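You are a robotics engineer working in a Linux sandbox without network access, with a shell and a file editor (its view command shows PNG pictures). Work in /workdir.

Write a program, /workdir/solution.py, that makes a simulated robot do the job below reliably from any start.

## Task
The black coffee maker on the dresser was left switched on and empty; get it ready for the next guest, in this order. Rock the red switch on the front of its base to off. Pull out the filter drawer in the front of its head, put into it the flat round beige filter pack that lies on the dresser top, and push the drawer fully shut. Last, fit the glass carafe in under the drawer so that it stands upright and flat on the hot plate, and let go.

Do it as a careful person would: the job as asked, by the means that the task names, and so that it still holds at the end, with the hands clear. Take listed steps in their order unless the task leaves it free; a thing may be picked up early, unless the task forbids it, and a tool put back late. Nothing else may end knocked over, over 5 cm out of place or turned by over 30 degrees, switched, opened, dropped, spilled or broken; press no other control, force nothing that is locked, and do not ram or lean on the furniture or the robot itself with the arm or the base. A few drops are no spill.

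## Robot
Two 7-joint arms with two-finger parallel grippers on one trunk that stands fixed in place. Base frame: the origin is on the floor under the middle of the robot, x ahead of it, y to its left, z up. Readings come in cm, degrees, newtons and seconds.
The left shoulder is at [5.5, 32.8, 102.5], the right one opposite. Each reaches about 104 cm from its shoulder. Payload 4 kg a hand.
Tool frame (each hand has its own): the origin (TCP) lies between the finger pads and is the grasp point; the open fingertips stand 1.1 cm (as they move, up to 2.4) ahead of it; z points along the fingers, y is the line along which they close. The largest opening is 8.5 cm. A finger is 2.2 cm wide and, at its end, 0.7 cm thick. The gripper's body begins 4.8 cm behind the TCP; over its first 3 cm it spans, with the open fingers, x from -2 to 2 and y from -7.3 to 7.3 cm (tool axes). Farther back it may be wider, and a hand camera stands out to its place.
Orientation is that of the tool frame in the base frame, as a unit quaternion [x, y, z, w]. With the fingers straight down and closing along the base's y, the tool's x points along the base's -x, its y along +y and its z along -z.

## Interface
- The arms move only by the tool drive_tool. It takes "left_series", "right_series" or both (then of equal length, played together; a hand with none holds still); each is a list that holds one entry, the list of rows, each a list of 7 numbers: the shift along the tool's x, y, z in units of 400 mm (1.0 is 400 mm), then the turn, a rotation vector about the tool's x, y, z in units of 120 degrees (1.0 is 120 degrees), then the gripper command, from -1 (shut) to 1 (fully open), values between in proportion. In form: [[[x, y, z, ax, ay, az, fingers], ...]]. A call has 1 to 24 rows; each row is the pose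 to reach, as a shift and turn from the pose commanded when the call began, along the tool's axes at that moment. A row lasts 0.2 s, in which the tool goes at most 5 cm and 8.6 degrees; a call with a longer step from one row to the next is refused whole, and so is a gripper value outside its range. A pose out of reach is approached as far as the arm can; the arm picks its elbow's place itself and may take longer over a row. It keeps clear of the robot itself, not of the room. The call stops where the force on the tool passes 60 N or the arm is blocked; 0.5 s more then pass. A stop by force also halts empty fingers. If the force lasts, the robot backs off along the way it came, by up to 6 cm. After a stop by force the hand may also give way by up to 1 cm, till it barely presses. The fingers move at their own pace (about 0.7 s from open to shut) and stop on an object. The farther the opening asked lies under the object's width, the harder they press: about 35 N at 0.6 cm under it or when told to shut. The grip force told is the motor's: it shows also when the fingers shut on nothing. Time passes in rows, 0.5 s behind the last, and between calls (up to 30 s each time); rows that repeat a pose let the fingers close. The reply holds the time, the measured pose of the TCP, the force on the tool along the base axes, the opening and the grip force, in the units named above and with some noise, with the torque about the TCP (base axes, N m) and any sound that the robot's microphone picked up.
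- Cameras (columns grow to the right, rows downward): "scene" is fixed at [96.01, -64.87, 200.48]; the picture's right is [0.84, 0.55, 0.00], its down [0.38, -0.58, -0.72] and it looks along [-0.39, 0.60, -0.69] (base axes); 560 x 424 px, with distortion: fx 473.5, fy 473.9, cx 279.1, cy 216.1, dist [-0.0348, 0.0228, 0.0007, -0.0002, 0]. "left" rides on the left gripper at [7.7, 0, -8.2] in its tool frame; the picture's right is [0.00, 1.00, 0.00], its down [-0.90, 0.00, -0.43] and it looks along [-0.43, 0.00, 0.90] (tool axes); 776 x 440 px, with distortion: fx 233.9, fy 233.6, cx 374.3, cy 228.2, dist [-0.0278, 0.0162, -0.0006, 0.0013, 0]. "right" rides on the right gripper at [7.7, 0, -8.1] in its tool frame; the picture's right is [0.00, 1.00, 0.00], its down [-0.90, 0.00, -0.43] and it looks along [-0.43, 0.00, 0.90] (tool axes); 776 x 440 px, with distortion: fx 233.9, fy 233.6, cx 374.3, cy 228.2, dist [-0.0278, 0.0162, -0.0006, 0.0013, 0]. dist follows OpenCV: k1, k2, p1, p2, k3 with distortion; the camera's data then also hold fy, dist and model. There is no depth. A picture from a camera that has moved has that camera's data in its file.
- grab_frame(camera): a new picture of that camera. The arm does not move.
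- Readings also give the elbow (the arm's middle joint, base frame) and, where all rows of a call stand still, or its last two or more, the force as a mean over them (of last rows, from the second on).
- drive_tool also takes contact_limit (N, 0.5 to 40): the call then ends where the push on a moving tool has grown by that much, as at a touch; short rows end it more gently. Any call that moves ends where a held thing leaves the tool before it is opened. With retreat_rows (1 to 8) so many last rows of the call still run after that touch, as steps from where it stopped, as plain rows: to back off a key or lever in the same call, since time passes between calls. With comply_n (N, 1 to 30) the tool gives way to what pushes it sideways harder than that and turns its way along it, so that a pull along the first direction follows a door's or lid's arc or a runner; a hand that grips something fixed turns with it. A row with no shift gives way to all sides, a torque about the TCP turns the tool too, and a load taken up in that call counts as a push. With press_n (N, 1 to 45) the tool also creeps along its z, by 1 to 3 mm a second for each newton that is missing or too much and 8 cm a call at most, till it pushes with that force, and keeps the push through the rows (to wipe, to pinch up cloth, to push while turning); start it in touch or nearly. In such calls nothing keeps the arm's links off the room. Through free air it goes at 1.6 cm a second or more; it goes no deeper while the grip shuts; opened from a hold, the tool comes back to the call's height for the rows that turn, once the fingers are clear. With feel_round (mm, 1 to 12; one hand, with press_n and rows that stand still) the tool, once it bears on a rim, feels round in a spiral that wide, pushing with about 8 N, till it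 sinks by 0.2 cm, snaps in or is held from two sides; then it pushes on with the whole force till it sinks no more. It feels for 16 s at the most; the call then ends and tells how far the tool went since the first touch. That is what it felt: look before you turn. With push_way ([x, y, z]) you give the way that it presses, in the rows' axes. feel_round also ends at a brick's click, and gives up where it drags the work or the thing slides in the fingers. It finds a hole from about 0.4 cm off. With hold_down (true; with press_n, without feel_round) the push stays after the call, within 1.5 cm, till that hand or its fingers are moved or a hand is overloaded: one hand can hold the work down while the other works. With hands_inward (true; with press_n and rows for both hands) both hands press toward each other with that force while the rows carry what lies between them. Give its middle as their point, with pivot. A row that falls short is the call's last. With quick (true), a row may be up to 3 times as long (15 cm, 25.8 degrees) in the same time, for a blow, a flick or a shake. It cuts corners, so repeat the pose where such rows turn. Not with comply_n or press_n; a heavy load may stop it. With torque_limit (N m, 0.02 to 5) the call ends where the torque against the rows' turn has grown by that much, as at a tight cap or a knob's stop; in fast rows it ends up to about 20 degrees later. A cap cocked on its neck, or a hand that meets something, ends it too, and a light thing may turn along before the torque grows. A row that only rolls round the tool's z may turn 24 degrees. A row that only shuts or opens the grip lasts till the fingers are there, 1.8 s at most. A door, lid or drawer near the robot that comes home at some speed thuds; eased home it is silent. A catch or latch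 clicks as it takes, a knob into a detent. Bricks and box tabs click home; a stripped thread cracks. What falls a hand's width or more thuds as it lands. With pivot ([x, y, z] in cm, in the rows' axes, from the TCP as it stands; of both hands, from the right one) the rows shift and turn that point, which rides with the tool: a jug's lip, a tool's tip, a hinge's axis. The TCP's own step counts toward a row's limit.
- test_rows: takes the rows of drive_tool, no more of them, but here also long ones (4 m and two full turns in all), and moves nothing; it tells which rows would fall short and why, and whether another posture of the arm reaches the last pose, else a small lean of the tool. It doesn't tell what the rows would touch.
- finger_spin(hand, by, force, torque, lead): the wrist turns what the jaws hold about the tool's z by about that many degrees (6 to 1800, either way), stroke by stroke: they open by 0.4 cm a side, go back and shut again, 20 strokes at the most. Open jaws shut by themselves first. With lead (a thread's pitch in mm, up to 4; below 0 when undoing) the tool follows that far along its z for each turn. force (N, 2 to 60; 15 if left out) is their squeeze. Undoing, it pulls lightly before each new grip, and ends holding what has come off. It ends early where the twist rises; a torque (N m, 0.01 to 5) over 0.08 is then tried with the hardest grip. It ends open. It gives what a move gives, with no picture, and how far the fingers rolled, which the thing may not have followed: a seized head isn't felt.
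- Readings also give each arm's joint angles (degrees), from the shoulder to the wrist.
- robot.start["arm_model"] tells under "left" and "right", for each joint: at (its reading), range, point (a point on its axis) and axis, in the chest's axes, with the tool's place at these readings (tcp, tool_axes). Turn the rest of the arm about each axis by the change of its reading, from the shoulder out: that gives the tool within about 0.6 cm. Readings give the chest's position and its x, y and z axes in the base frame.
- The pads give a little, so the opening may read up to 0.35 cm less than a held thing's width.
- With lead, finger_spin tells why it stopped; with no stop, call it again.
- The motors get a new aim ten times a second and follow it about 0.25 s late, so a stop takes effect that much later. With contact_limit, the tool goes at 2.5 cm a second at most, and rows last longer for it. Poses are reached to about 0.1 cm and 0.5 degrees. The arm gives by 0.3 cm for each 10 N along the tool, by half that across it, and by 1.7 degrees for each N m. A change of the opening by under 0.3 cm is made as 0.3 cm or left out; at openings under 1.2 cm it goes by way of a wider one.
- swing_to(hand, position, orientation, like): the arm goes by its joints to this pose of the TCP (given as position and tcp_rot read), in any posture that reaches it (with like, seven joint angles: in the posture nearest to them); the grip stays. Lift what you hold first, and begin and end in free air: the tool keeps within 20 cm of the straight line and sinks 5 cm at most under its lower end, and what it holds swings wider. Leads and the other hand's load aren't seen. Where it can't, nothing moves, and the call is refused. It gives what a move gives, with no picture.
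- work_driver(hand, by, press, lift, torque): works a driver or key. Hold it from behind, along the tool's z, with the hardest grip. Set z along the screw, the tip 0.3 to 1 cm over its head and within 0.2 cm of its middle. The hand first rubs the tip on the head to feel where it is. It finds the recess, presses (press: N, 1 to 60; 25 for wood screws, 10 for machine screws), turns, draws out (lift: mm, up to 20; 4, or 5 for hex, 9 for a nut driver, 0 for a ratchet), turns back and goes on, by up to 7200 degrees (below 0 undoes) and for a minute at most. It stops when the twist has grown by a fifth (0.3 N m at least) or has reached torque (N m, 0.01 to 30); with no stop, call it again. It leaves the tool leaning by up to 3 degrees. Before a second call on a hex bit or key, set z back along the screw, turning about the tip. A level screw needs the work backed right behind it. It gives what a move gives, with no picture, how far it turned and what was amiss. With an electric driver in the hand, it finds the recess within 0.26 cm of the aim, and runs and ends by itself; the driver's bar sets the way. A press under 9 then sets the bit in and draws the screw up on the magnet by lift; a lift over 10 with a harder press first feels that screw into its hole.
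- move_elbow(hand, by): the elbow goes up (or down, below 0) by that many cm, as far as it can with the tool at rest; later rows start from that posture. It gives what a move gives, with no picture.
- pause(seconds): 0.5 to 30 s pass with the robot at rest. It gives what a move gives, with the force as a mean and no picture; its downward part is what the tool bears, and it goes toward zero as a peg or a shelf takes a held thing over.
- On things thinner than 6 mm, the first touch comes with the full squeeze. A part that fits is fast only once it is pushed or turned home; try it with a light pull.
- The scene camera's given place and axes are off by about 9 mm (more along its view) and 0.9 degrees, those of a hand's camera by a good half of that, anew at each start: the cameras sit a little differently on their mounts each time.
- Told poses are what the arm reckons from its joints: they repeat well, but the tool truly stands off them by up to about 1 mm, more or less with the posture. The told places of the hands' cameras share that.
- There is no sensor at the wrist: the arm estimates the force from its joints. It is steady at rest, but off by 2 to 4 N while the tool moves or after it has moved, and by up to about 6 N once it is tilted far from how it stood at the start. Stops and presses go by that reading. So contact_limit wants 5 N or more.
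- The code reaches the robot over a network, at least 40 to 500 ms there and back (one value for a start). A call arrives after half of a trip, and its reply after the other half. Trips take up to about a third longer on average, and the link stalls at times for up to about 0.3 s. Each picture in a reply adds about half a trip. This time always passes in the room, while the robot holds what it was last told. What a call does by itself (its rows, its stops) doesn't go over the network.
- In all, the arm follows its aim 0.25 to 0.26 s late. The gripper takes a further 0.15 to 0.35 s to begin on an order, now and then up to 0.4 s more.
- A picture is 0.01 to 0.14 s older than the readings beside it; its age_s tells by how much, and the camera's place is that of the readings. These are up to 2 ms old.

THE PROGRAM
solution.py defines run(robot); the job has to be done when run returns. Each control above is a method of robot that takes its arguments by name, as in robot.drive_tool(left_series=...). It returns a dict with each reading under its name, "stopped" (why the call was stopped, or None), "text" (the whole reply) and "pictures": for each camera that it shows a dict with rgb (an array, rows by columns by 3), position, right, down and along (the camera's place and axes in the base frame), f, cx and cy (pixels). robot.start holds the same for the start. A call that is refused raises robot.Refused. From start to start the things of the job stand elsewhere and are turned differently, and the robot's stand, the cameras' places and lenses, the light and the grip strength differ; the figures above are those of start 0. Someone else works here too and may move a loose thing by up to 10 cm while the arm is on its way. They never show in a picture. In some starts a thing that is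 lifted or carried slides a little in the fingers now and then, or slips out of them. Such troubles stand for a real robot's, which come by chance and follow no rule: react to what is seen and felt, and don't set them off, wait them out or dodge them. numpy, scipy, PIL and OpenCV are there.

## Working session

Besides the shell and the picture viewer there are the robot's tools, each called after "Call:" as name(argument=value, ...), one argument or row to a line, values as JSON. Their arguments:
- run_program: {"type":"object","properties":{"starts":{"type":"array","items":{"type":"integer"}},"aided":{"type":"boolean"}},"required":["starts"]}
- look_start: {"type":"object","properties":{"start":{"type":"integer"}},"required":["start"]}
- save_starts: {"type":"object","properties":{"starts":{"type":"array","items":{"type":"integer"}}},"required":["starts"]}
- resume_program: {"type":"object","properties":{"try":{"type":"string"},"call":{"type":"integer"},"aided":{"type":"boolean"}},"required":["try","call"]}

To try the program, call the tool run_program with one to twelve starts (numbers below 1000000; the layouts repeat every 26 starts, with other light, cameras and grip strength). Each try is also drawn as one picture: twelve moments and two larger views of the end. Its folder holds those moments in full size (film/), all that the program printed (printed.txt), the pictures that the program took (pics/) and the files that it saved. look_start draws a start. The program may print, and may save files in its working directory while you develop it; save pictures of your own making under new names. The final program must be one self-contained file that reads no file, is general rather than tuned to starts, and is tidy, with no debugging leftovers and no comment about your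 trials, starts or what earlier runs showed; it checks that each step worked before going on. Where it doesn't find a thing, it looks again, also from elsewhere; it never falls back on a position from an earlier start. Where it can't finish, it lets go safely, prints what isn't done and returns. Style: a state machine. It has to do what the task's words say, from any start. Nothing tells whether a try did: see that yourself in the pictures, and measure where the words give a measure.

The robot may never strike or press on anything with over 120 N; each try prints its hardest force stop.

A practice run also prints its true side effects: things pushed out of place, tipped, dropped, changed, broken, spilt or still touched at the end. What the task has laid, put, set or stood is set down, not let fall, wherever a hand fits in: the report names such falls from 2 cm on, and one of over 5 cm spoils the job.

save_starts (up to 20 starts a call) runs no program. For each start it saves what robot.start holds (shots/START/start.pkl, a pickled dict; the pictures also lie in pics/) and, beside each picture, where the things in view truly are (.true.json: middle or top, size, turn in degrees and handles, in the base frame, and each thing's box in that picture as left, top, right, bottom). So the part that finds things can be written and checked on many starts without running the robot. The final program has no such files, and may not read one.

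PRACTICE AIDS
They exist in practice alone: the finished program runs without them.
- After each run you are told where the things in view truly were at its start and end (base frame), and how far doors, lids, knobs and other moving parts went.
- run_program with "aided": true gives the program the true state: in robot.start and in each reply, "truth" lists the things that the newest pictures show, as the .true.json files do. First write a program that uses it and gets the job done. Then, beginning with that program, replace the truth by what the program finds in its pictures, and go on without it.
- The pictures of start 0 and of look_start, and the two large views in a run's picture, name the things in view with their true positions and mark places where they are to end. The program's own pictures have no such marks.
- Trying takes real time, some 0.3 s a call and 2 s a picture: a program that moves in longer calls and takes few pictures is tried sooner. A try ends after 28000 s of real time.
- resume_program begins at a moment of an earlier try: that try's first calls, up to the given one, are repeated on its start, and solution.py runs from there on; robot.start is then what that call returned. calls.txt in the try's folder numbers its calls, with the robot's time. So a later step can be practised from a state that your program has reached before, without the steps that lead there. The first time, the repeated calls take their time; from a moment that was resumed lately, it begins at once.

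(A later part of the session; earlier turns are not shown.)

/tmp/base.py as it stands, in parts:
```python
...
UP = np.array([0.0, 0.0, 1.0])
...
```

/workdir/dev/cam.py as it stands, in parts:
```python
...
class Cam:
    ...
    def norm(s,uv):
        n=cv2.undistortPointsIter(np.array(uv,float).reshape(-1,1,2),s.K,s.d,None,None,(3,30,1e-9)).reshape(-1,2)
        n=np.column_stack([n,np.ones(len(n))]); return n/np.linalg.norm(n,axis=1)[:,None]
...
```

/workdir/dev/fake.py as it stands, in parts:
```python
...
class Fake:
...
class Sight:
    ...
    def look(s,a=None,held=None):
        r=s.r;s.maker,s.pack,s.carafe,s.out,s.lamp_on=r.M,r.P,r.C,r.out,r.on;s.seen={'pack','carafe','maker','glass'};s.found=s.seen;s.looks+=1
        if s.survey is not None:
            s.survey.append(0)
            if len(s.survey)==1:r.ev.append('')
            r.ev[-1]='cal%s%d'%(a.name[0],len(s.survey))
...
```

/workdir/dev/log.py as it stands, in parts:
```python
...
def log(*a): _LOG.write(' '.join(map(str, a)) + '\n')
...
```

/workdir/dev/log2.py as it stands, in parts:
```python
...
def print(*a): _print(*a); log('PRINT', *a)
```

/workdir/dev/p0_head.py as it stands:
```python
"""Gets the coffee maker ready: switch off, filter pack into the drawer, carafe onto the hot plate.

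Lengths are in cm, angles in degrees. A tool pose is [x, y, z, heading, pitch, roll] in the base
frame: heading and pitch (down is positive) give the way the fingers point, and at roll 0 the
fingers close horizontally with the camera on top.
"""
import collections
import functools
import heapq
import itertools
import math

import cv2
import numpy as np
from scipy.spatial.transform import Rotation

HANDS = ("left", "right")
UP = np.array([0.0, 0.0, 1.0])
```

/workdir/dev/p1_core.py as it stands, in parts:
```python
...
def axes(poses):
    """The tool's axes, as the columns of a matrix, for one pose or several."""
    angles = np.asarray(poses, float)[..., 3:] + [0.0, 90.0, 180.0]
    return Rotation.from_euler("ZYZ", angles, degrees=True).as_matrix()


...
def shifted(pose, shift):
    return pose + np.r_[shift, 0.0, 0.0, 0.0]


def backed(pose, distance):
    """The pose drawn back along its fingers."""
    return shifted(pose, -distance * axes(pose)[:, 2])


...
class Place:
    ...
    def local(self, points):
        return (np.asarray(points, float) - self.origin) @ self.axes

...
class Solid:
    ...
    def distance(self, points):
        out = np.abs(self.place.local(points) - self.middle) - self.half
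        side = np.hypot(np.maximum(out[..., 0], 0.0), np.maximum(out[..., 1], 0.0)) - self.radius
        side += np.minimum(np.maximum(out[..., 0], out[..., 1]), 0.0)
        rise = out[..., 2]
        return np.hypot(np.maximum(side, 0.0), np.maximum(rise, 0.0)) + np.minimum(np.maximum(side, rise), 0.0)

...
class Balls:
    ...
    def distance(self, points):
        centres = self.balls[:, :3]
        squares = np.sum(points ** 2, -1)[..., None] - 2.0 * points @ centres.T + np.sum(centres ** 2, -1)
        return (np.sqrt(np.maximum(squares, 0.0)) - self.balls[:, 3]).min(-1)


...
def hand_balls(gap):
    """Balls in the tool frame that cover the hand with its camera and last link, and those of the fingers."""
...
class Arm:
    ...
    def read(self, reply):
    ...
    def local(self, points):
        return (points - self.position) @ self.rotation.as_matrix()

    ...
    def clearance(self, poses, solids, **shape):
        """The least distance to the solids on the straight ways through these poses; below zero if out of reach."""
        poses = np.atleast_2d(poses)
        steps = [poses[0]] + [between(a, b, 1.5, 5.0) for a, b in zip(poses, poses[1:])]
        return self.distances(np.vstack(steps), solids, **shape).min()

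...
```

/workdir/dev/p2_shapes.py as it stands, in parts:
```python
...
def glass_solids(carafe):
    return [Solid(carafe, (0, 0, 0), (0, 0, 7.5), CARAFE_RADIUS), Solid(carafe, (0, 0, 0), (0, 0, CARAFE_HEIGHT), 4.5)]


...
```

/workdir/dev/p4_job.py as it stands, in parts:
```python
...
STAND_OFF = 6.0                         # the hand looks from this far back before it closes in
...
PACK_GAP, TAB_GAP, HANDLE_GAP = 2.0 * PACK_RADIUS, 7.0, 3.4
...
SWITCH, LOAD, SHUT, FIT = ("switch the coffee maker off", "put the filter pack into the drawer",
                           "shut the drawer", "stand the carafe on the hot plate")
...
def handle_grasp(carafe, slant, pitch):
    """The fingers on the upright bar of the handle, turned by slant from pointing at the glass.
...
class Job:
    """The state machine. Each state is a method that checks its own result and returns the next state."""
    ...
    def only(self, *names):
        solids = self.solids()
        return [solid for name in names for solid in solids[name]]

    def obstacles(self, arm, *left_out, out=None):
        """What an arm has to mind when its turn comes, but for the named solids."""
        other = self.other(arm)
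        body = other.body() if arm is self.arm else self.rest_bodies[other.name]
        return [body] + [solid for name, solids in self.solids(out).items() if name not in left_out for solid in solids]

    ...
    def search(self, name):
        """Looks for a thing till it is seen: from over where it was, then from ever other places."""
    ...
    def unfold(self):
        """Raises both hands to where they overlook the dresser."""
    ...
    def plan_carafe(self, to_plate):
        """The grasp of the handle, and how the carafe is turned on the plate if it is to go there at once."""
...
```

View /workdir/pics/v.png

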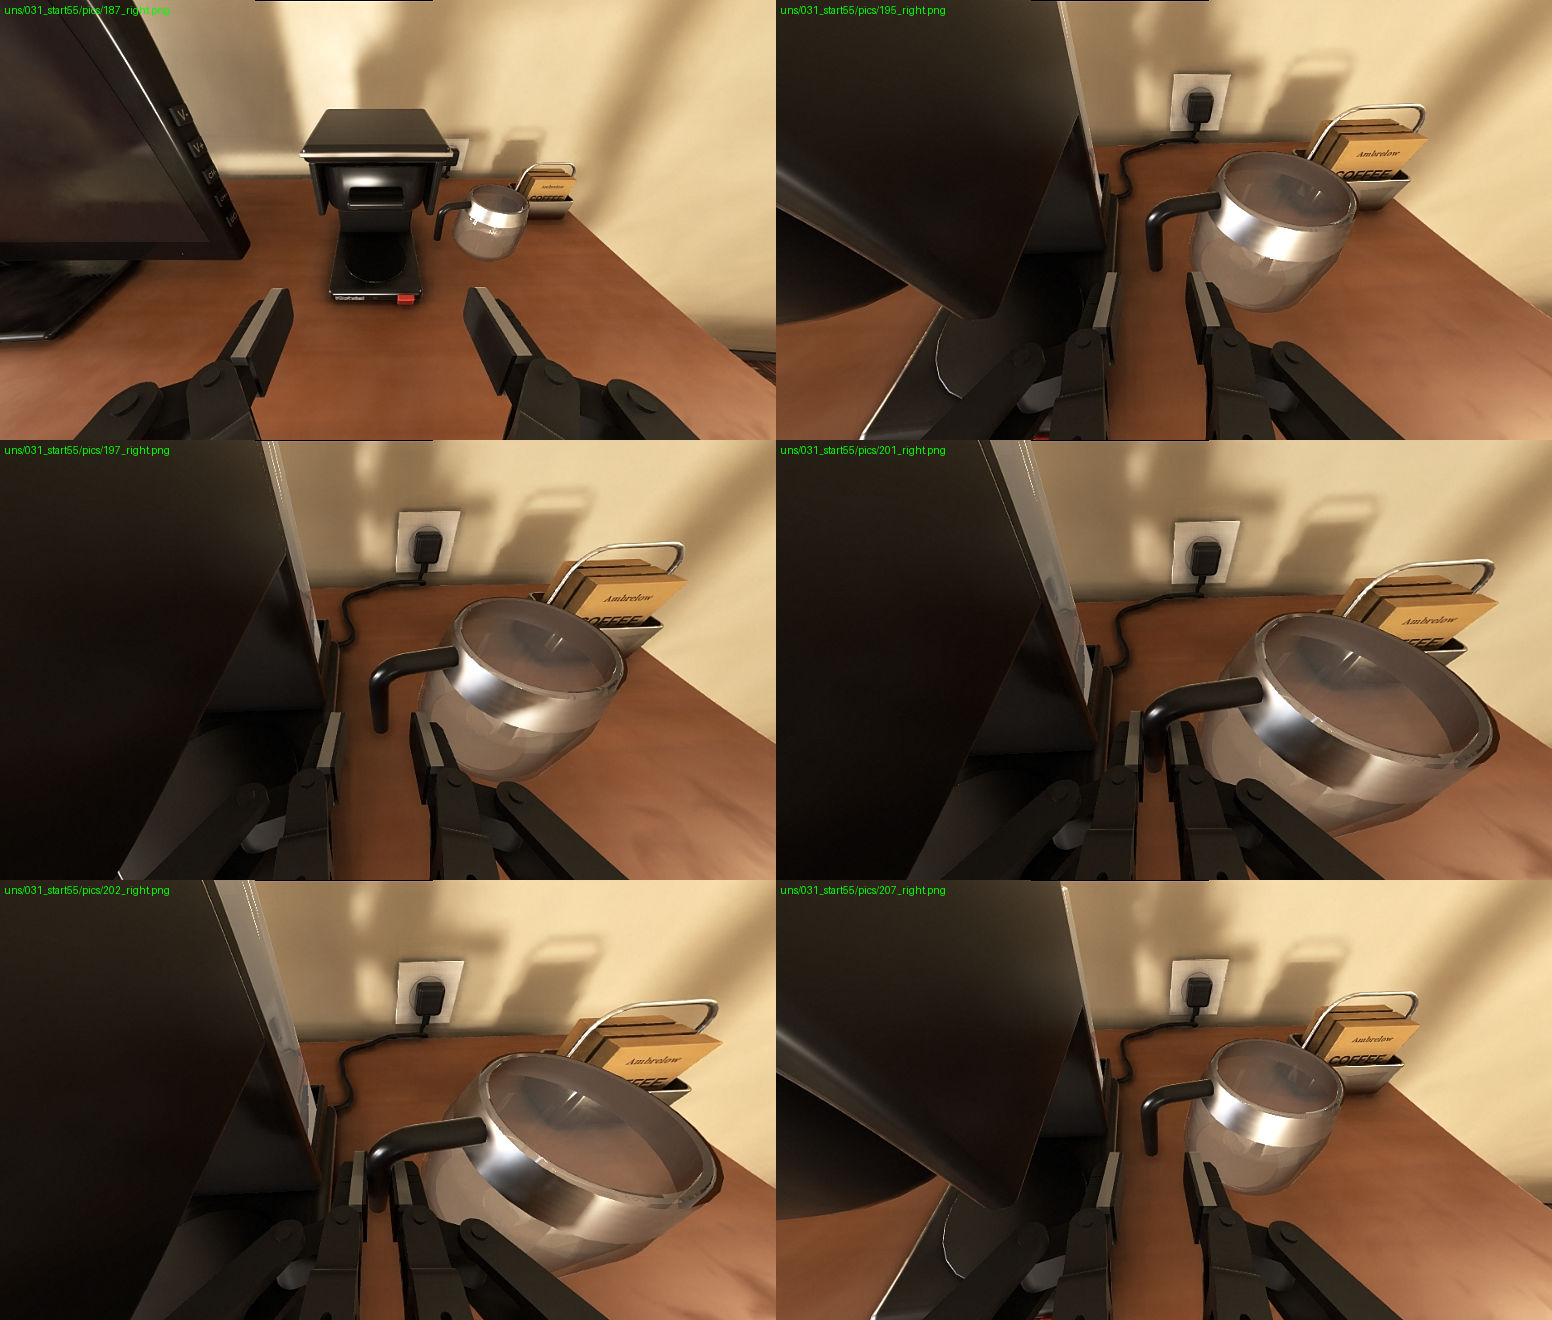

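```bash
cd /workdir && cat dev/fake.py; cat dev/lab.py | head -60; ls shots | head -40 | tr '\n' ' '
```

```text
"""Kinematic stand-in for the robot: checks the planning on all layouts without the simulator."""
import sys,pickle,time,os,numpy as np
os.chdir('/tmp')
src=''.join(open('/workdir/dev/'+f).read() for f in('p0_head.py','p1_core.py','p2_shapes.py','p4_job.py'))
exec(src)
sys.path.insert(0,'/workdir/dev')
from kin import Kin
import warnings; warnings.filterwarnings('ignore')
class Fake:
    class Refused(Exception): pass
    def __init__(s,n,jit=None):
        s.start=pickle.load(open(f'/workdir/shots/{n}/start.pkl','rb'))
        import json,glob
        d={t['name']:t for t in json.load(open(glob.glob(f'/workdir/shots/{n}/**/*scene.true.json',recursive=True)[0]))['things']} if 0 else {t['name']:t for t in load_truth(n)}
        h=d['coffee maker hot plate'];c=d['coffee carafe'];p=d['regular coffee filter pack']
        s.M=Place(np.array(h['top'])-[0,0,2.5],h['yaw']+90);s.C=Place(np.array(c['centre'])-[0,0,4.9]+2.08*level(c['yaw']),c['yaw']);s.P=Place(np.array(p['centre'])-[0,0,.7])
        if jit is not None:
            rng=np.random.default_rng(jit*100+n)
            for _ in range(1000):
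                P=Place(s.P.origin+level(rng.uniform(0,360))*rng.uniform(0,10)*(jit%2));C=Place(s.C.origin+level(rng.uniform(0,360))*rng.uniform(3,10)*(1-jit%2),s.C.yaw+(rng.uniform(0,360) if jit>=10 else 0))
                ob=base_solids(s.M)+room_solids(s.M);pl,cl=s.M.local(P.origin),s.M.local(C.origin)
                if min(o.distance(P.origin+UP) for o in ob+glass_solids(C))>4.5 and min(o.distance(C.origin+UP) for o in ob)>6 and min(o.distance(C.at([-8.6,0,2])) for o in ob)>1.5 and pl[0]>-24 and cl[0]>-23.5 and cl[1]>-37: s.P,s.C=P,C;break
        s.r=dict(s.start);s.out=0;s.on=True;s.job=None;s.held=None;s.ev=[];s.rows=0;s.minc=9
        s.K={h:Kin(s.start['arm_model'][h]) for h in HANDS};s.q={h:np.radians(s.start[h+'_joint angles']) for h in HANDS};s.Q=[];s.calls=0;s.elb=0;s.heldcalls={'P':0,'C':0,'D':0}
    def note(s,h):
        e=s.K[h].fk(s.q[h])[2][3];s.Q.append(np.r_[np.degrees(s.q[h]),e[2],abs(e[1])]);return e
    def reply(s,h,p,R,gap=None,text=''):
        s.r[h+'_position']=p;s.r[h+'_tcp_rot']=R.as_quat();s.r['text']=text;s.r['stopped']=None;s.calls+=1
        if s.held:s.heldcalls[s.held[0]]+=1
        if gap is not None:s.r[h+'_finger_gap']=gap
        s.r[h+'_gripper_force']=12. if s.held and s.held[2]==h else 0.
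        s.r[h+'_elbow']=s.note(h);s.r[h+'_joint angles']=np.degrees(s.q[h])
        return dict(s.r)
    def move_elbow(s,hand,by):
        k=s.K[hand];q=s.q[hand];p,R,P,A=k.fk(q);goal=P[3][2]+by;s.elb+=1
        for _ in range(150):
            pp,RR,P,A=k.fk(q);n=np.linalg.svd(np.vstack([np.cross(A,pp-P).T/100,A.T]))[2][-1]
            dz=np.cross(A[:3],P[3]-P[:3])[:,2]@n[:3]
            q2,ok=k.ik(p,R,q+.04*n*np.sign(dz*by),margin=0,it=5);z=k.fk(q2)[2][3][2]
            if not ok or (z-P[3][2])*by<=0:break
            q=q2
            if (z-goal)*by>0:break
        s.q[hand]=q;return s.reply(hand,np.array(s.r[hand+'_position']),Rotation.from_quat(s.r[hand+'_tcp_rot']))
    def swing_to(s,hand,position,orientation,like):
        R=Rotation.from_quat(orientation);s.q[hand],ok=s.K[hand].ik(np.array(position),R.as_matrix(),np.radians(like));assert ok
        s.ev.append('sw') if len(s.ev) else s.Q.clear();return s.reply(hand,np.array(position),R)
    def step(s,h,p,R):
        k=s.K[h];q=s.q[h];R=R.as_matrix()
        for it in range(12):
            pp,RR,P,A=k.fk(q);e=np.r_[(p-pp)/100,Rotation.from_matrix(R@RR.T).as_rotvec()]
            if np.abs(e).max()<1.5e-3:break
            J=np.vstack([np.cross(A,pp-P).T/100,A.T]);free=np.ones(7)
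            for _ in range(2):
                Jf=J*free;dq=Jf.T@np.linalg.solve(Jf@Jf.T+1e-5*np.eye(6),e);blk=(q+dq<k.lo)|(q+dq>k.hi)
                if not blk.any():break
                free[blk]=0
            q=np.clip(q+dq*min(1,.15/np.abs(dq).max()),k.lo,k.hi)
        s.q[h]=q;s.note(h);return np.abs(e).max()<8e-3
    def drive_tool(s,**k):
        h='left' if 'left_series' in k else 'right';rows=np.array(k[h+'_series'][0]);s.rows+=len(rows)
        st=np.diff(np.vstack([np.zeros(7),rows]),axis=0);assert np.linalg.norm(st[:,:3],axis=1).max()*40<5 and np.linalg.norm(st[:,3:6],axis=1).max()*120<8.6
        p0=np.array(s.r[h+'_position']);R0=Rotation.from_quat(s.r[h+'_tcp_rot']);r=rows[-1]
        text=''
        for r in rows:
            if not s.step(h,p0+R0.apply(r[:3]*40),R0*Rotation.from_rotvec(r[3:6]*120,degrees=True)): text='out of reach';s.ev.append('OOR%s'%np.degrees(s.q[h]).round().astype(int));break
        p=p0+R0.apply(r[:3]*40);R=R0*Rotation.from_rotvec(r[3:6]*120,degrees=True);gap=(r[6]+1)/2*8.5

        tip=p+R.apply([0,0,1.5]);l=s.M.local(tip)
        if s.held and s.held[2]==h:
            n,w=s.held[:2]
            if gap>w:
                if n=='P' and s.M.local(s.P.origin)[2]>10:s.P=Place(np.r_[s.P.origin[:2],s.M.origin[2]+14.7])
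                s.held=None
            else:
                gap=w
                if n=='P':s.P=Place(p+R.apply(s.held[3]))
                elif n=='C':s.C=Place(p+R.apply(s.held[3]),pose_of(p,R)[3]+s.held[4])
                else:s.out=float(np.clip(-5.9-l[0],0,10))
        elif gap<s.r[h+'_finger_gap']-.2:
            if gap<7.1 and np.linalg.norm(tip-s.P.origin)<2:s.held=('P',7.1,h,R.inv().apply(s.P.origin-p));gap=7.1;s.ev.append('P'+h[0]+'%d/%d'%tuple(pose_of(p,R)[3:5].round()))
            elif gap<1 and min(np.linalg.norm(tip-s.C.at(HANDLE_GRIP)),np.linalg.norm(tip-s.C.at([-7.25,0,9])))<1:s.held=('C',1.15,h,R.inv().apply(s.C.origin-p),s.C.yaw-pose_of(p,R)[3]);gap=1.15;s.ev.append('C'+h[0]+'%d/%d s%d'%(*pose_of(p,R)[3:5].round(),round(wrap(-s.held[4]))))
            elif gap<5 and np.linalg.norm(l-[-5.9-s.out,0,17.2])<1.5:s.held=('D',5,h);gap=5;s.ev.append('D'+h[0])
        if not s.held and gap<.1:
            if np.linalg.norm(l-[-7.5,-4,2.9])<1.3 and s.on:s.on=False;s.ev.append('S'+h[0]+'%d'%pose_of(p,R)[3].round())
            if 0:s.out=min(s.out,max(0,-7.8-l[0]-.9))
        if s.held and s.held[0]=='P' and abs(l[2]-17.5)<1.5 and abs(l[0]+10)<2 and s.ev[-1][0]!='E':s.ev.append('E%d/%d'%tuple(pose_of(p,R)[3:5].round()))
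        return s.reply(h,p,R,gap,text)
def load_truth(n):
    import json,glob
    j=json.load(open(glob.glob(f'/workdir/shots/{n}/**/*scene*.true.json',recursive=True)[0]))
    return j if isinstance(j,list) else j['things']
class Sight:
    def __init__(s,r): s.r=r;s.maker=s.pack=s.carafe=None;s.out=0;s.seen=set();s.found=set();s.calibrated=set();s.looks=0;s.survey=None;s.hang=None
    def look(s,a=None,held=None):
        r=s.r;s.maker,s.pack,s.carafe,s.out,s.lamp_on=r.M,r.P,r.C,r.out,r.on;s.seen={'pack','carafe','maker','glass'};s.found=s.seen;s.looks+=1
        if s.survey is not None:
            s.survey.append(0)
            if len(s.survey)==1:r.ev.append('')
            r.ev[-1]='cal%s%d'%(a.name[0],len(s.survey))
if __name__=='__main__':
    jit=int(sys.argv[1]) if len(sys.argv)>1 and sys.argv[1]!='-' else None
    for n in (map(int,sys.argv[2:]) if len(sys.argv)>2 else range(26)):
        r=Fake(n,jit);pl=r.M.local(r.P.origin)[:2].round();cl=r.M.local(r.C.origin)[:2].round();cy=round(wrap(r.C.yaw-r.M.yaw));r.job=Job(r);t=time.time()
        import io,contextlib
        o=io.StringIO()
        with contextlib.redirect_stdout(o): r.job.run()
        Q=np.array(r.Q).round().astype(int)
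        if os.environ.get('Q'): print(n,'q1',Q[:,0].min(),Q[:,0].max(),'q2',Q[:,1].min(),'q3',Q[:,2].min(),Q[:,2].max(),'q5',abs(Q[:,4]).max(),'q6',Q[:,5].min(),Q[:,5].max(),'q7',abs(Q[:,6]).max(),'ez',Q[:,7].min(),'ey',Q[:,8].min(),'calls',r.calls,r.elb,r.heldcalls['P'],r.heldcalls['C'],o.getvalue().replace('The coffee maker is ready.\n','').replace('\n',' / ')[:80],[e for e in r.ev if 'OOR' in e][:1],flush=True);continue
        print(n,pl,cl,cy,' '.join(r.ev),'y%d'%wrap(r.C.yaw-r.M.yaw),'| %d looks %.0fs %.0fs'%(r.job.sight.looks,r.rows*.2,time.time()-t),o.getvalue().replace('The coffee maker is ready.\n','').replace('\n',' / ')[:260],flush=True)
import sys,glob,pickle,os,time,warnings
warnings.filterwarnings('ignore','Gimbal');warnings.filterwarnings('ignore','Optimal rot')
os.chdir('/workdir');sys.path.insert(0,'dev')
for _f in ('p0_head','p1_core','p2_shapes','p3a_view','p3b_models','p3c_sight','probe'):
    if os.path.exists(f'dev/{_f}.py'): exec(compile(open(f'dev/{_f}.py').read(),_f,'exec'))
from zoom import zoom,tile
np.set_printoptions(suppress=True,precision=2,linewidth=200)
def snaps(run):
    """snapshots with the truth (carried forward)"""
    K={};out=[]
    for f in sorted(glob.glob(f'runs/{run}/snap_*.pkl'),key=lambda f:int(f.split('snap_')[1].split('_')[0])):
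        d=pickle.load(open(f,'rb'));d['file']=f;d['tag']=f.split('snap_')[1][:-4];d['run']=run
        T={t['name']:t for t in d['rep'].get('truth',[])};K.update(T);d['names']=set(T);d['K']=dict(K);out.append(d)
    for d in reversed(out):
        K={**K,**d['K']};d['K']=K
        if 'coffee carafe' not in K or 'coffee maker hot plate' not in K: continue
        h=K['coffee maker hot plate'];c=K['coffee carafe'];p=K.get('regular coffee filter pack')
        d['M']=Place(np.array(h['top'])-[0,0,2.5],h['yaw']+90);d['C']=Place(np.array(c['centre'])-[0,0,4.9]+2.08*level(c['yaw']),c['yaw']);d['P']=p and Place(np.array(p['centre'])-[0,0,.7])
        d['out']=K['coffee maker filter drawer']['now'];d['on']=K['coffee maker switch']['now']>0;d['tilt']=c['tilt']
        if 'quat' in d: d['tool']=(lambda p,R:(lambda x:p+R.apply(x)))(d['position'],Rotation.from_quat(d['quat']))
    return out
def overlay(view,parts,box_=None,s=3,solids=(),gam=.6,spacing=5.):
    tr=view.trace(parts,spacing,solids);c=corners_of(parts);px,o=view.across(tr.blend@c,tr.ahead@c)
    H,W=view.covered.shape
    if box_ is None:
        lo=px.min(0)-12;hi=px.max(0)+12;box_=(int(max(lo[0],0)),int(max(lo[1],0)),int(min(hi[0],W)),int(min(hi[1],H)))
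    if s>20: s=s/max(box_[2]-box_[0],box_[3]-box_[1])
    im=zoom(np.clip(view.rgb,0,255),box_,s,gam,1000)
    for p,n in zip(px,o):
        q=(p-box_[:2]+.5)*s;cv2.circle(im,tuple((q*8).astype(int)),8,(0,255,0),-1,cv2.LINE_AA,3)
    return im
0 1 10 11 12 13 14 15 16 17 18 19 2 20 21 22 23 24 25 3 4 5 6 7 8 9 
```

```bash
cd /workdir && cat > dev/cov.py <<'E'
import sys; sys.argv=sys.argv[:]; A=sys.argv[1:]; sys.argv=['x']
__name__='cov'; exec(open('/workdir/dev/fake.py').read())
def setup(n,jit=None):
    r=Fake(n,jit); j=Job(r); r.job=j; j.unfold(); j.sight.look(); j.to_do=[FIT]; return r,j
def room(j,arm,slant,pitch,c=None):
    c=c or j.sight.carafe; g=handle_grasp(c,slant,pitch)
    return arm.clearance([backed(g,STAND_OFF),g], j.obstacles(arm,'glass','handle')+glass_solids(c), gap=HANDLE_GAP)
if A and A[0]=='nom':
    for n in range(26):
        r,j=setup(n); p=j.plan_carafe(True); cl=r.M.local(r.C.origin)
        best=max((room(j,a,s,pi),a.name[0],s,pi) for a in j.arms for s in range(-100,101,10) for pi in (14,22,32))
        print(n,r.M.origin[:2],cl[:2].round(1),round(r.C.yaw),p and (p.arm.name[0],p.choice,round(room(j,p.arm,*p.choice[:2]),2)),'best %.2f'%best[0],best[1:],flush=True)
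if A and A[0]=='jit':
    for n in map(int,A[1:]):
        bad=[];k=0
        for jit in (0,2,4,6,8):
            r,j=setup(n,jit); k+=1
            if not j.plan_carafe(True):
                cl=r.M.local(r.C.origin); p=j.plan_carafe(False); bad.append((cl[:2].round(1).tolist(),round(r.C.yaw),p and p.choice))
        print(n,bad,flush=True)
E
export OMP_NUM_THREADS=1; time python dev/cov.py nom
```

```text
0 [82.8  1.5] [ -1.9 -25.8] 51 ('r', (-20, 22, 0), np.float64(1.67)) best 2.48 ('r', 0, 14)
1 [82.8  1.5] [ -6.  -26.9] 1 ('l', (-20, 22, 0), np.float64(1.67)) best 2.48 ('r', 0, 14)
2 [77.8  6.5] [  2.  -24.6] -31 ('l', (0, 22, 0), np.float64(2.45)) best 2.48 ('r', 0, 14)
3 [72.8  1.5] [  4.9 -18.4] -83 ('r', (80, 22, -30), np.float64(0.32)) best 0.43 ('r', 80, 14)
4 [72.8  6.5] [ -1.7 -32.1] 78 ('r', (-20, 22, 0), np.float64(1.67)) best 2.48 ('r', 0, 14)
5 [82.8 11.5] [-21.2 -21.9] -123 ('l', (30, 22, 0), np.float64(1.31)) best 1.35 ('l', 30, 14)
6 [82.8  1.5] [-19.7 -10. ] 109 ('r', (-20, 22, 0), np.float64(1.67)) best 1.70 ('r', -20, 14)
7 [77.8  6.5] [-15.1 -24.8] -105 ('l', (30, 22, 0), np.float64(1.31)) best 1.35 ('l', 30, 14)
8 [77.8  1.5] [-17.4 -18.9] -53 ('l', (10, 22, 0), np.float64(2.05)) best 2.48 ('l', 0, 14)
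9 [72.8 11.5] [-21.7 -10.7] 97 ('r', (-20, 22, 0), np.float64(1.67)) best 2.48 ('r', 0, 14)
10 [72.8  1.5] [ -4.  -21.5] 148 ('r', (-80, 22, 60), np.float64(0.53)) best 0.53 ('r', -80, 14)
11 [72.8 11.5] [-16.1 -22.2] 57 ('r', (-20, 22, 0), np.float64(1.67)) best 2.48 ('r', 0, 14)
12 [77.8 11.5] [-12.  -27.7] 45 ('r', (-10, 22, 0), np.float64(2.05)) best 2.48 ('r', 0, 14)
13 [77.8  6.5] [-17.5 -20.3] 40 ('r', (-10, 22, 0), np.float64(2.05)) best 2.48 ('r', 0, 14)
14 [77.8  1.5] [-14.9 -21.2] -27 ('l', (-10, 22, 0), np.float64(2.05)) best 2.48 ('r', 0, 14)
15 [82.8  6.5] [-22.3 -24.8] -93 ('l', (20, 22, 0), np.float64(1.67)) best 2.48 ('l', 0, 14)
16 [72.8  6.5] [-14.5 -28.1] 37 ('r', (-10, 22, 0), np.float64(2.05)) best 2.48 ('r', 0, 14)
17 [77.8 11.5] [-21.3 -20.6] 113 ('r', (-20, 22, 15), np.float64(1.67)) best 2.09 ('r', -10, 14)
18 [77.8 11.5] [ -7.2 -33.8] 25 ('r', (-10, 22, 0), np.float64(2.05)) best 2.48 ('r', 0, 14)
19 [77.8  1.5] [-21.9 -15.2] -157 ('l', (70, 22, -45), np.float64(0.51)) best 0.53 ('l', 80, 14)
20 [77.8  6.5] [-20.3 -23.9] -77 ('l', (20, 22, 0), np.float64(1.67)) best 2.48 ('l', 0, 14)
21 [72.8  6.5] [ -9.9 -33.2] -71 ('l', (10, 22, 0), np.float64(2.05)) best 2.48 ('l', 0, 14)
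22 [ 63.1 -54. ] [-14.8 -25. ] -33 ('l', (-30, 14, 0), np.float64(1.35)) best 1.67 ('l', -20, 22)
23 [77.8 11.5] [-18.7 -36. ] -127 ('l', (40, 22, -15), np.float64(1.0)) best 1.04 ('l', 40, 14)
24 [82.8  6.5] [ -0.9 -30.7] -122 ('l', (80, 14, -45), np.float64(0.53)) best 0.53 ('l', 80, 14)
25 [82.8  1.5] [ -1.9 -32.1] 94 ('r', (-40, 14, 15), np.float64(1.04)) best 1.04 ('r', -40, 14)
real	0m11.606s
user	0m11.090s
sys	0m0.148s
```

```bash
cd /workdir && export OMP_NUM_THREADS=1; (python dev/cov.py jit 0 1 2 3 4 5 6 7 8 9 10 11 12 > /tmp/c1.txt &  python dev/cov.py jit 13 14 15 16 17 18 19 20 21 22 23 24 25 > /tmp/c2.txt; wait); cat /tmp/c1.txt /tmp/c2.txt; python - <<'E'
import sys; sys.argv=['x']
exec(open('/workdir/dev/cov.py').read())
r,j=setup(3); a=j.arms[1]
g=handle_grasp(r.C,80,22); palm,fing=hand_balls(HANDLE_GAP)
for pose in (g,backed(g,3),backed(g,6),shifted(g,1.7*UP)):
  for nm in ('head','base','drawer','glass'):
    for k,s in enumerate(j.only(nm)):
        B=np.vstack([palm,fing]); d=s.distance(pose[:3]+B[:,:3]@axes(pose).T)-B[:,3]; i=d.argmin()
        if d[i]<1: print(nm,k,B[i].round(1),d[i].round(2))
  print()
E
grep -h "^TRUTH" runs/03[02]_start*/log.txt | head -0; python - <<'E'
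# how far did 'someone' move things, in all aided runs
import glob,re,numpy as np
for f in sorted(glob.glob('/workdir/runs/0[23]*/log.txt')):
    prev=None
    for l in open(f):
        if l.startswith('TRUTH'):
            m=re.search(r'TRUTH (\S+) maker \[(.*?)\].*pack \[(.*?)\].*car \[(.*?)\] (\S+)',l)
            if not m: continue
            p=np.array(m[3].split(),float);c=np.array(m[4].split(),float);y=float(m[5])
            if prev is not None and m[1] not in('draw_carafe_out','fit_carafe','set_carafe_down','lower_pack','set_pack_aside','search'):
                if np.linalg.norm(c-prev[1])>2 : print(f[14:26],m[1],'C',prev[1],prev[2],'->',c,y)
                if np.linalg.norm(p-prev[0])>2 and p[2]<1: print(f[14:26],m[1],'P',prev[0],'->',p)
            prev=(p,c,y)
E
```

```text
0 []
1 []
2 []
3 []
4 []
5 []
6 []
7 []
8 []
9 []
10 [([-0.2, -26.4], 148, (180, 40, 0)), ([-0.6, -21.1], 148, (180, 40, 0))]
11 []
12 []
13 []
14 []
15 []
16 []
17 []
18 []
19 [([-16.6, -16.5], -157, (180, 46, 0))]
20 []
21 []
22 []
23 []
24 [([-2.2, -22.2], -122, None)]
25 []
head 1 [ 8.2  0.  -9.2  2.8] 0.54
glass 0 [0.4 2.2 1.6 0.7] 0.53

head 1 [ 8.2  0.  -9.2  2.8] 0.41
head 2 [ 8.2  0.  -9.2  2.8] 0.42

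head 2 [ 8.2  0.  -9.2  2.8] 0.87

head 1 [  0.    0.  -10.5   3.9] 0.16
head 2 [ 8.2  0.  -9.2  2.8] 0.35
glass 0 [0.4 2.2 1.6 0.7] 0.55

020_start24/ slide_carafe_in C [ -0.8  -30.66   0.  ] -122.0 -> [-14.63   0.13   3.  ] -45.0
020_start24/ slide_carafe_in C [-14.63   0.13   3.  ] -45.0 -> [-11.     0.06   3.6 ] -44.0
020_start24/ slide_carafe_in C [-11.     0.06   3.6 ] -44.0 -> [-8.   -0.04  3.6 ] -44.0
020_start24/ slide_carafe_in C [-8.   -0.04  3.6 ] -44.0 -> [-4.5  -0.04  3.6 ] -44.0
020_start24/ slide_carafe_in C [-4.5  -0.04  3.6 ] -44.0 -> [-1.5   0.06  3.6 ] -44.0
020_start3/l slide_carafe_in C [  4.95 -18.36   0.  ] -83.0 -> [-14.6    0.06   3.1 ] -30.0
020_start3/l slide_carafe_in C [-14.6    0.06   3.1 ] -30.0 -> [-11.1   -0.04   3.5 ] -30.0
020_start3/l slide_carafe_in C [-11.1   -0.04   3.5 ] -30.0 -> [-7.9  -0.04  3.7 ] -30.0
020_start3/l slide_carafe_in C [-7.9  -0.04  3.7 ] -30.0 -> [-4.6   0.06  3.6 ] -30.0
020_start3/l slide_carafe_in C [-4.6   0.06  3.6 ] -30.0 -> [-1.4  -0.04  3.5 ] -30.0
020_start6/l slide_carafe_in C [-19.58 -10.03   0.  ] 109.0 -> [-14.52  -0.1    3.6 ] 0.0
020_start6/l slide_carafe_in C [-14.52  -0.1    3.6 ] 0.0 -> [-11.02  -0.     3.6 ] 0.0
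020_start6/l slide_carafe_in C [-11.02  -0.     3.6 ] 0.0 -> [-8.02  0.1   3.6 ] 0.0
020_start6/l slide_carafe_in C [-8.02  0.1   3.6 ] 0.0 -> [-4.42 -0.1   3.6 ] 0.0
020_start6/l slide_carafe_in C [-4.42 -0.1   3.6 ] 0.0 -> [-1.52  0.1   3.6 ] 0.0
020_start7/l slide_carafe_in C [-14.94 -24.81   0.  ] -105.0 -> [-14.52  -0.07   3.1 ] -2.0
020_start7/l slide_carafe_in C [-14.52  -0.07   3.1 ] -2.0 -> [-11.02   0.03   3.5 ] -2.0
020_start7/l slide_carafe_in C [-11.02   0.03   3.5 ] -2.0 -> [-7.92 -0.07  3.6 ] -2.0
020_start7/l slide_carafe_in C [-7.92 -0.07  3.6 ] -2.0 -> [-4.62  0.03  3.3 ] -2.0
020_start7/l slide_carafe_in C [-4.62  0.03  3.3 ] -2.0 -> [-1.52 -0.07  3.6 ] -2.0
020_start9/l slide_carafe_in C [-21.45 -10.64   0.  ] 97.0 -> [-14.42   0.04   3.6 ] 1.0
020_start9/l slide_carafe_in C [-14.42   0.04   3.6 ] 1.0 -> [-11.12   0.04   3.6 ] 1.0
020_start9/l slide_carafe_in C [-11.12   0.04   3.6 ] 1.0 -> [-7.92  0.04  3.6 ] 1.0
020_start9/l slide_carafe_in C [-7.92  0.04  3.6 ] 1.0 -> [-4.52 -0.06  3.6 ] 1.0
020_start9/l slide_carafe_in C [-4.52 -0.06  3.6 ] 1.0 -> [-1.52  0.04  3.7 ] 1.0
023_start28/ close_in C [  1.38 -24.47   0.  ] -31.0 -> [  1.52 -17.06   0.  ] -34.0
023_start34/ close_in C [-17.55 -18.86   0.  ] -53.0 -> [-11.75 -25.16   0.  ] -53.0
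030_start27/ close_in C [ -6.62 -26.76   0.  ] 1.0 -> [ -8.82 -21.13   0.  ] 2.0
```

```bash
cd /workdir && export OMP_NUM_THREADS=1; python - <<'E'
import sys; sys.argv=['x']
exec(open('/workdir/dev/cov.py').read())
r,j=setup(3); a=j.arms[1]
def lim(pose,gap):
    palm,fing=hand_balls(gap);B=np.vstack([palm,fing]);best=(9,)
    for p in (pose,backed(pose,3),backed(pose,6),shifted(pose,1.7*UP)):
      for nm in ('head','base','drawer','glass','dresser'):
        if nm=='glass' and p[2]>pose[2]+1.69 and p[0]==pose[0]: continue
        for k,s in enumerate(j.only(nm)):
            d=s.distance(p[:3]+B[:,:3]@axes(p).T)-B[:,3]; i=d.argmin()
            best=min(best,(round(d[i],2),nm[0]+str(k),int(i)))
    return best
for gap in (3.4,2.6):
  for sl in (75,80,85,90,95,100):
    print(gap,sl,[(pi,*lim(handle_grasp(r.C,sl,pi),gap),round(float(room(j,a,sl,pi)),2)) for pi in (8,14,22,32)])
print(np.vstack(hand_balls(3.4)).round(1)[:20].tolist())
E
grep -h "^r.*take_carafe\|^r.*feel" runs/020_start3/log.txt | head -5 | cut -c1-150
```

```text
3.4 75 [(8, np.float64(-0.38), 'h1', 8, -0.38), (14, np.float64(-0.24), 'h1', 8, -0.39), (22, np.float64(-0.55), 'h1', 1, -0.52), (32, np.float64(-1.66), 'h2', 14, -1.66)]
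3.4 80 [(8, np.float64(0.41), 'h1', 8, 0.41), (14, np.float64(0.46), 'h1', 8, 0.43), (22, np.float64(0.16), 'h1', 1, 0.32), (32, np.float64(-1.24), 'h2', 14, -1.24)]
3.4 85 [(8, np.float64(0.44), 'g0', 15, 0.44), (14, np.float64(0.38), 'g0', 15, 0.38), (22, np.float64(0.27), 'g0', 15, 0.27), (32, np.float64(-0.55), 'h2', 14, -0.55)]
3.4 90 [(8, np.float64(-0.01), 'g0', 15, -0.01), (14, np.float64(-0.05), 'g0', 15, -0.05), (22, np.float64(-0.15), 'g0', 15, -0.15), (32, np.float64(-0.48), 'h1', 12, -0.26)]
3.4 95 [(8, np.float64(-0.45), 'g0', 15, -0.45), (14, np.float64(-0.49), 'g0', 15, -0.49), (22, np.float64(-0.57), 'g0', 15, -0.57), (32, np.float64(-0.63), 'g0', 15, -0.63)]
3.4 100 [(8, np.float64(-0.88), 'g0', 15, -0.88), (14, np.float64(-0.92), 'g0', 15, -0.92), (22, np.float64(-0.98), 'g0', 15, -0.98), (32, np.float64(-0.95), 'g0', 15, -0.95)]
2.6 75 [(8, np.float64(-0.38), 'h1', 8, -0.38), (14, np.float64(-0.24), 'h1', 8, -0.39), (22, np.float64(-0.55), 'h1', 1, -0.52), (32, np.float64(-1.66), 'h2', 14, -1.66)]
2.6 80 [(8, np.float64(0.41), 'h1', 8, 0.41), (14, np.float64(0.46), 'h1', 8, 0.43), (22, np.float64(0.16), 'h1', 1, 0.32), (32, np.float64(-1.24), 'h2', 14, -1.24)]
2.6 85 [(8, np.float64(0.7), 'g0', 15, 0.44), (14, np.float64(0.65), 'g0', 15, 0.38), (22, np.float64(0.55), 'g0', 15, 0.27), (32, np.float64(-0.55), 'h2', 14, -0.55)]
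2.6 90 [(8, np.float64(0.28), 'g0', 15, -0.01), (14, np.float64(0.24), 'g0', 15, -0.05), (22, np.float64(0.15), 'g0', 15, -0.15), (32, np.float64(-0.48), 'h1', 12, -0.26)]
2.6 95 [(8, np.float64(-0.13), 'g0', 15, -0.45), (14, np.float64(-0.17), 'g0', 15, -0.49), (22, np.float64(-0.25), 'g0', 15, -0.57), (32, np.float64(-0.48), 'h1', 12, -0.63)]
2.6 100 [(8, np.float64(-0.54), 'g0', 15, -0.88), (14, np.float64(-0.57), 'g0', 15, -0.92), (22, np.float64(-0.64), 'g0', 15, -0.98), (32, np.float64(-0.66), 'g0', 15, -0.95)]
[[0.0, 0.0, -6.3, 2.4], [0.0, 0.0, -10.5, 3.9], [0.0, 0.0, -14.0, 4.0], [0.0, 0.0, -18.0, 4.2], [0.0, 0.0, -22.0, 4.2], [0.0, 0.0, -26.5, 4.8], [-3.8, 0.0, -9.6, 2.1], [-3.8, 0.0, -11.2, 2.1], [8.2, 0.0, -9.2, 2.8], [5.2, 0.0, -10.6, 1.6], [0.0, -3.2, -2.9, 1.6], [0.0, -4.6, -5.6, 1.7], [0.0, -5.7, -8.3, 1.7], [0.0, -2.0, -8.3, 2.7], [6.2, -2.0, -16.5, 3.3], [0.0, 3.2, -2.9, 1.6], [0.0, 4.6, -5.6, 1.7], [0.0, 5.7, -8.3, 1.7], [0.0, 2.0, -8.3, 2.7], [6.2, 2.0, -16.5, 3.3]]
r 195.0 close_in<take_carafe   [72.47, -8.2, 122.49, -2.95, 22.02, 0.09] F[-1.0, -1.9, -2.4] g3.39 q[-4, 40, -75, 81, 106, 72, -85] e[33, -36, 135] 
r 197.0 take_carafe<fit_carafe [75.57, -8.43, 121.18, -2.95, 22.02, 0.09] F[-1.5, -2.1, -2.6] g3.39 q[-4, 44, -74, 77, 109, 70, -84] e[35, -36, 133] 
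r 198.8 grip<take_carafe       [75.56, -8.46, 121.25, -3.39, 21.83, -0.9] F[-0.5, -3.2, -1.5] g1.25 q[-3, 44, -74, 77, 109, 70, -83] e[35, -36, 133] 
r 200.4 take_carafe<fit_carafe [75.6, -8.34, 122.87, -2.92, 22.02, 0.26] F[-0.5, -1.4, -5.6] g1.16 q[-3, 43, -74, 75, 107, 70, -81] e[34, -36, 134] 
r 220.9 feel<slide_carafe_in   [53.73, 4.91, 125.2, 50.15, 21.83, -0.13] F[0.3, -2.3, -4.3] g1.16 q[-30, 40, -105, 99, 84, 36, -50] e[28, -48, 135] 
```

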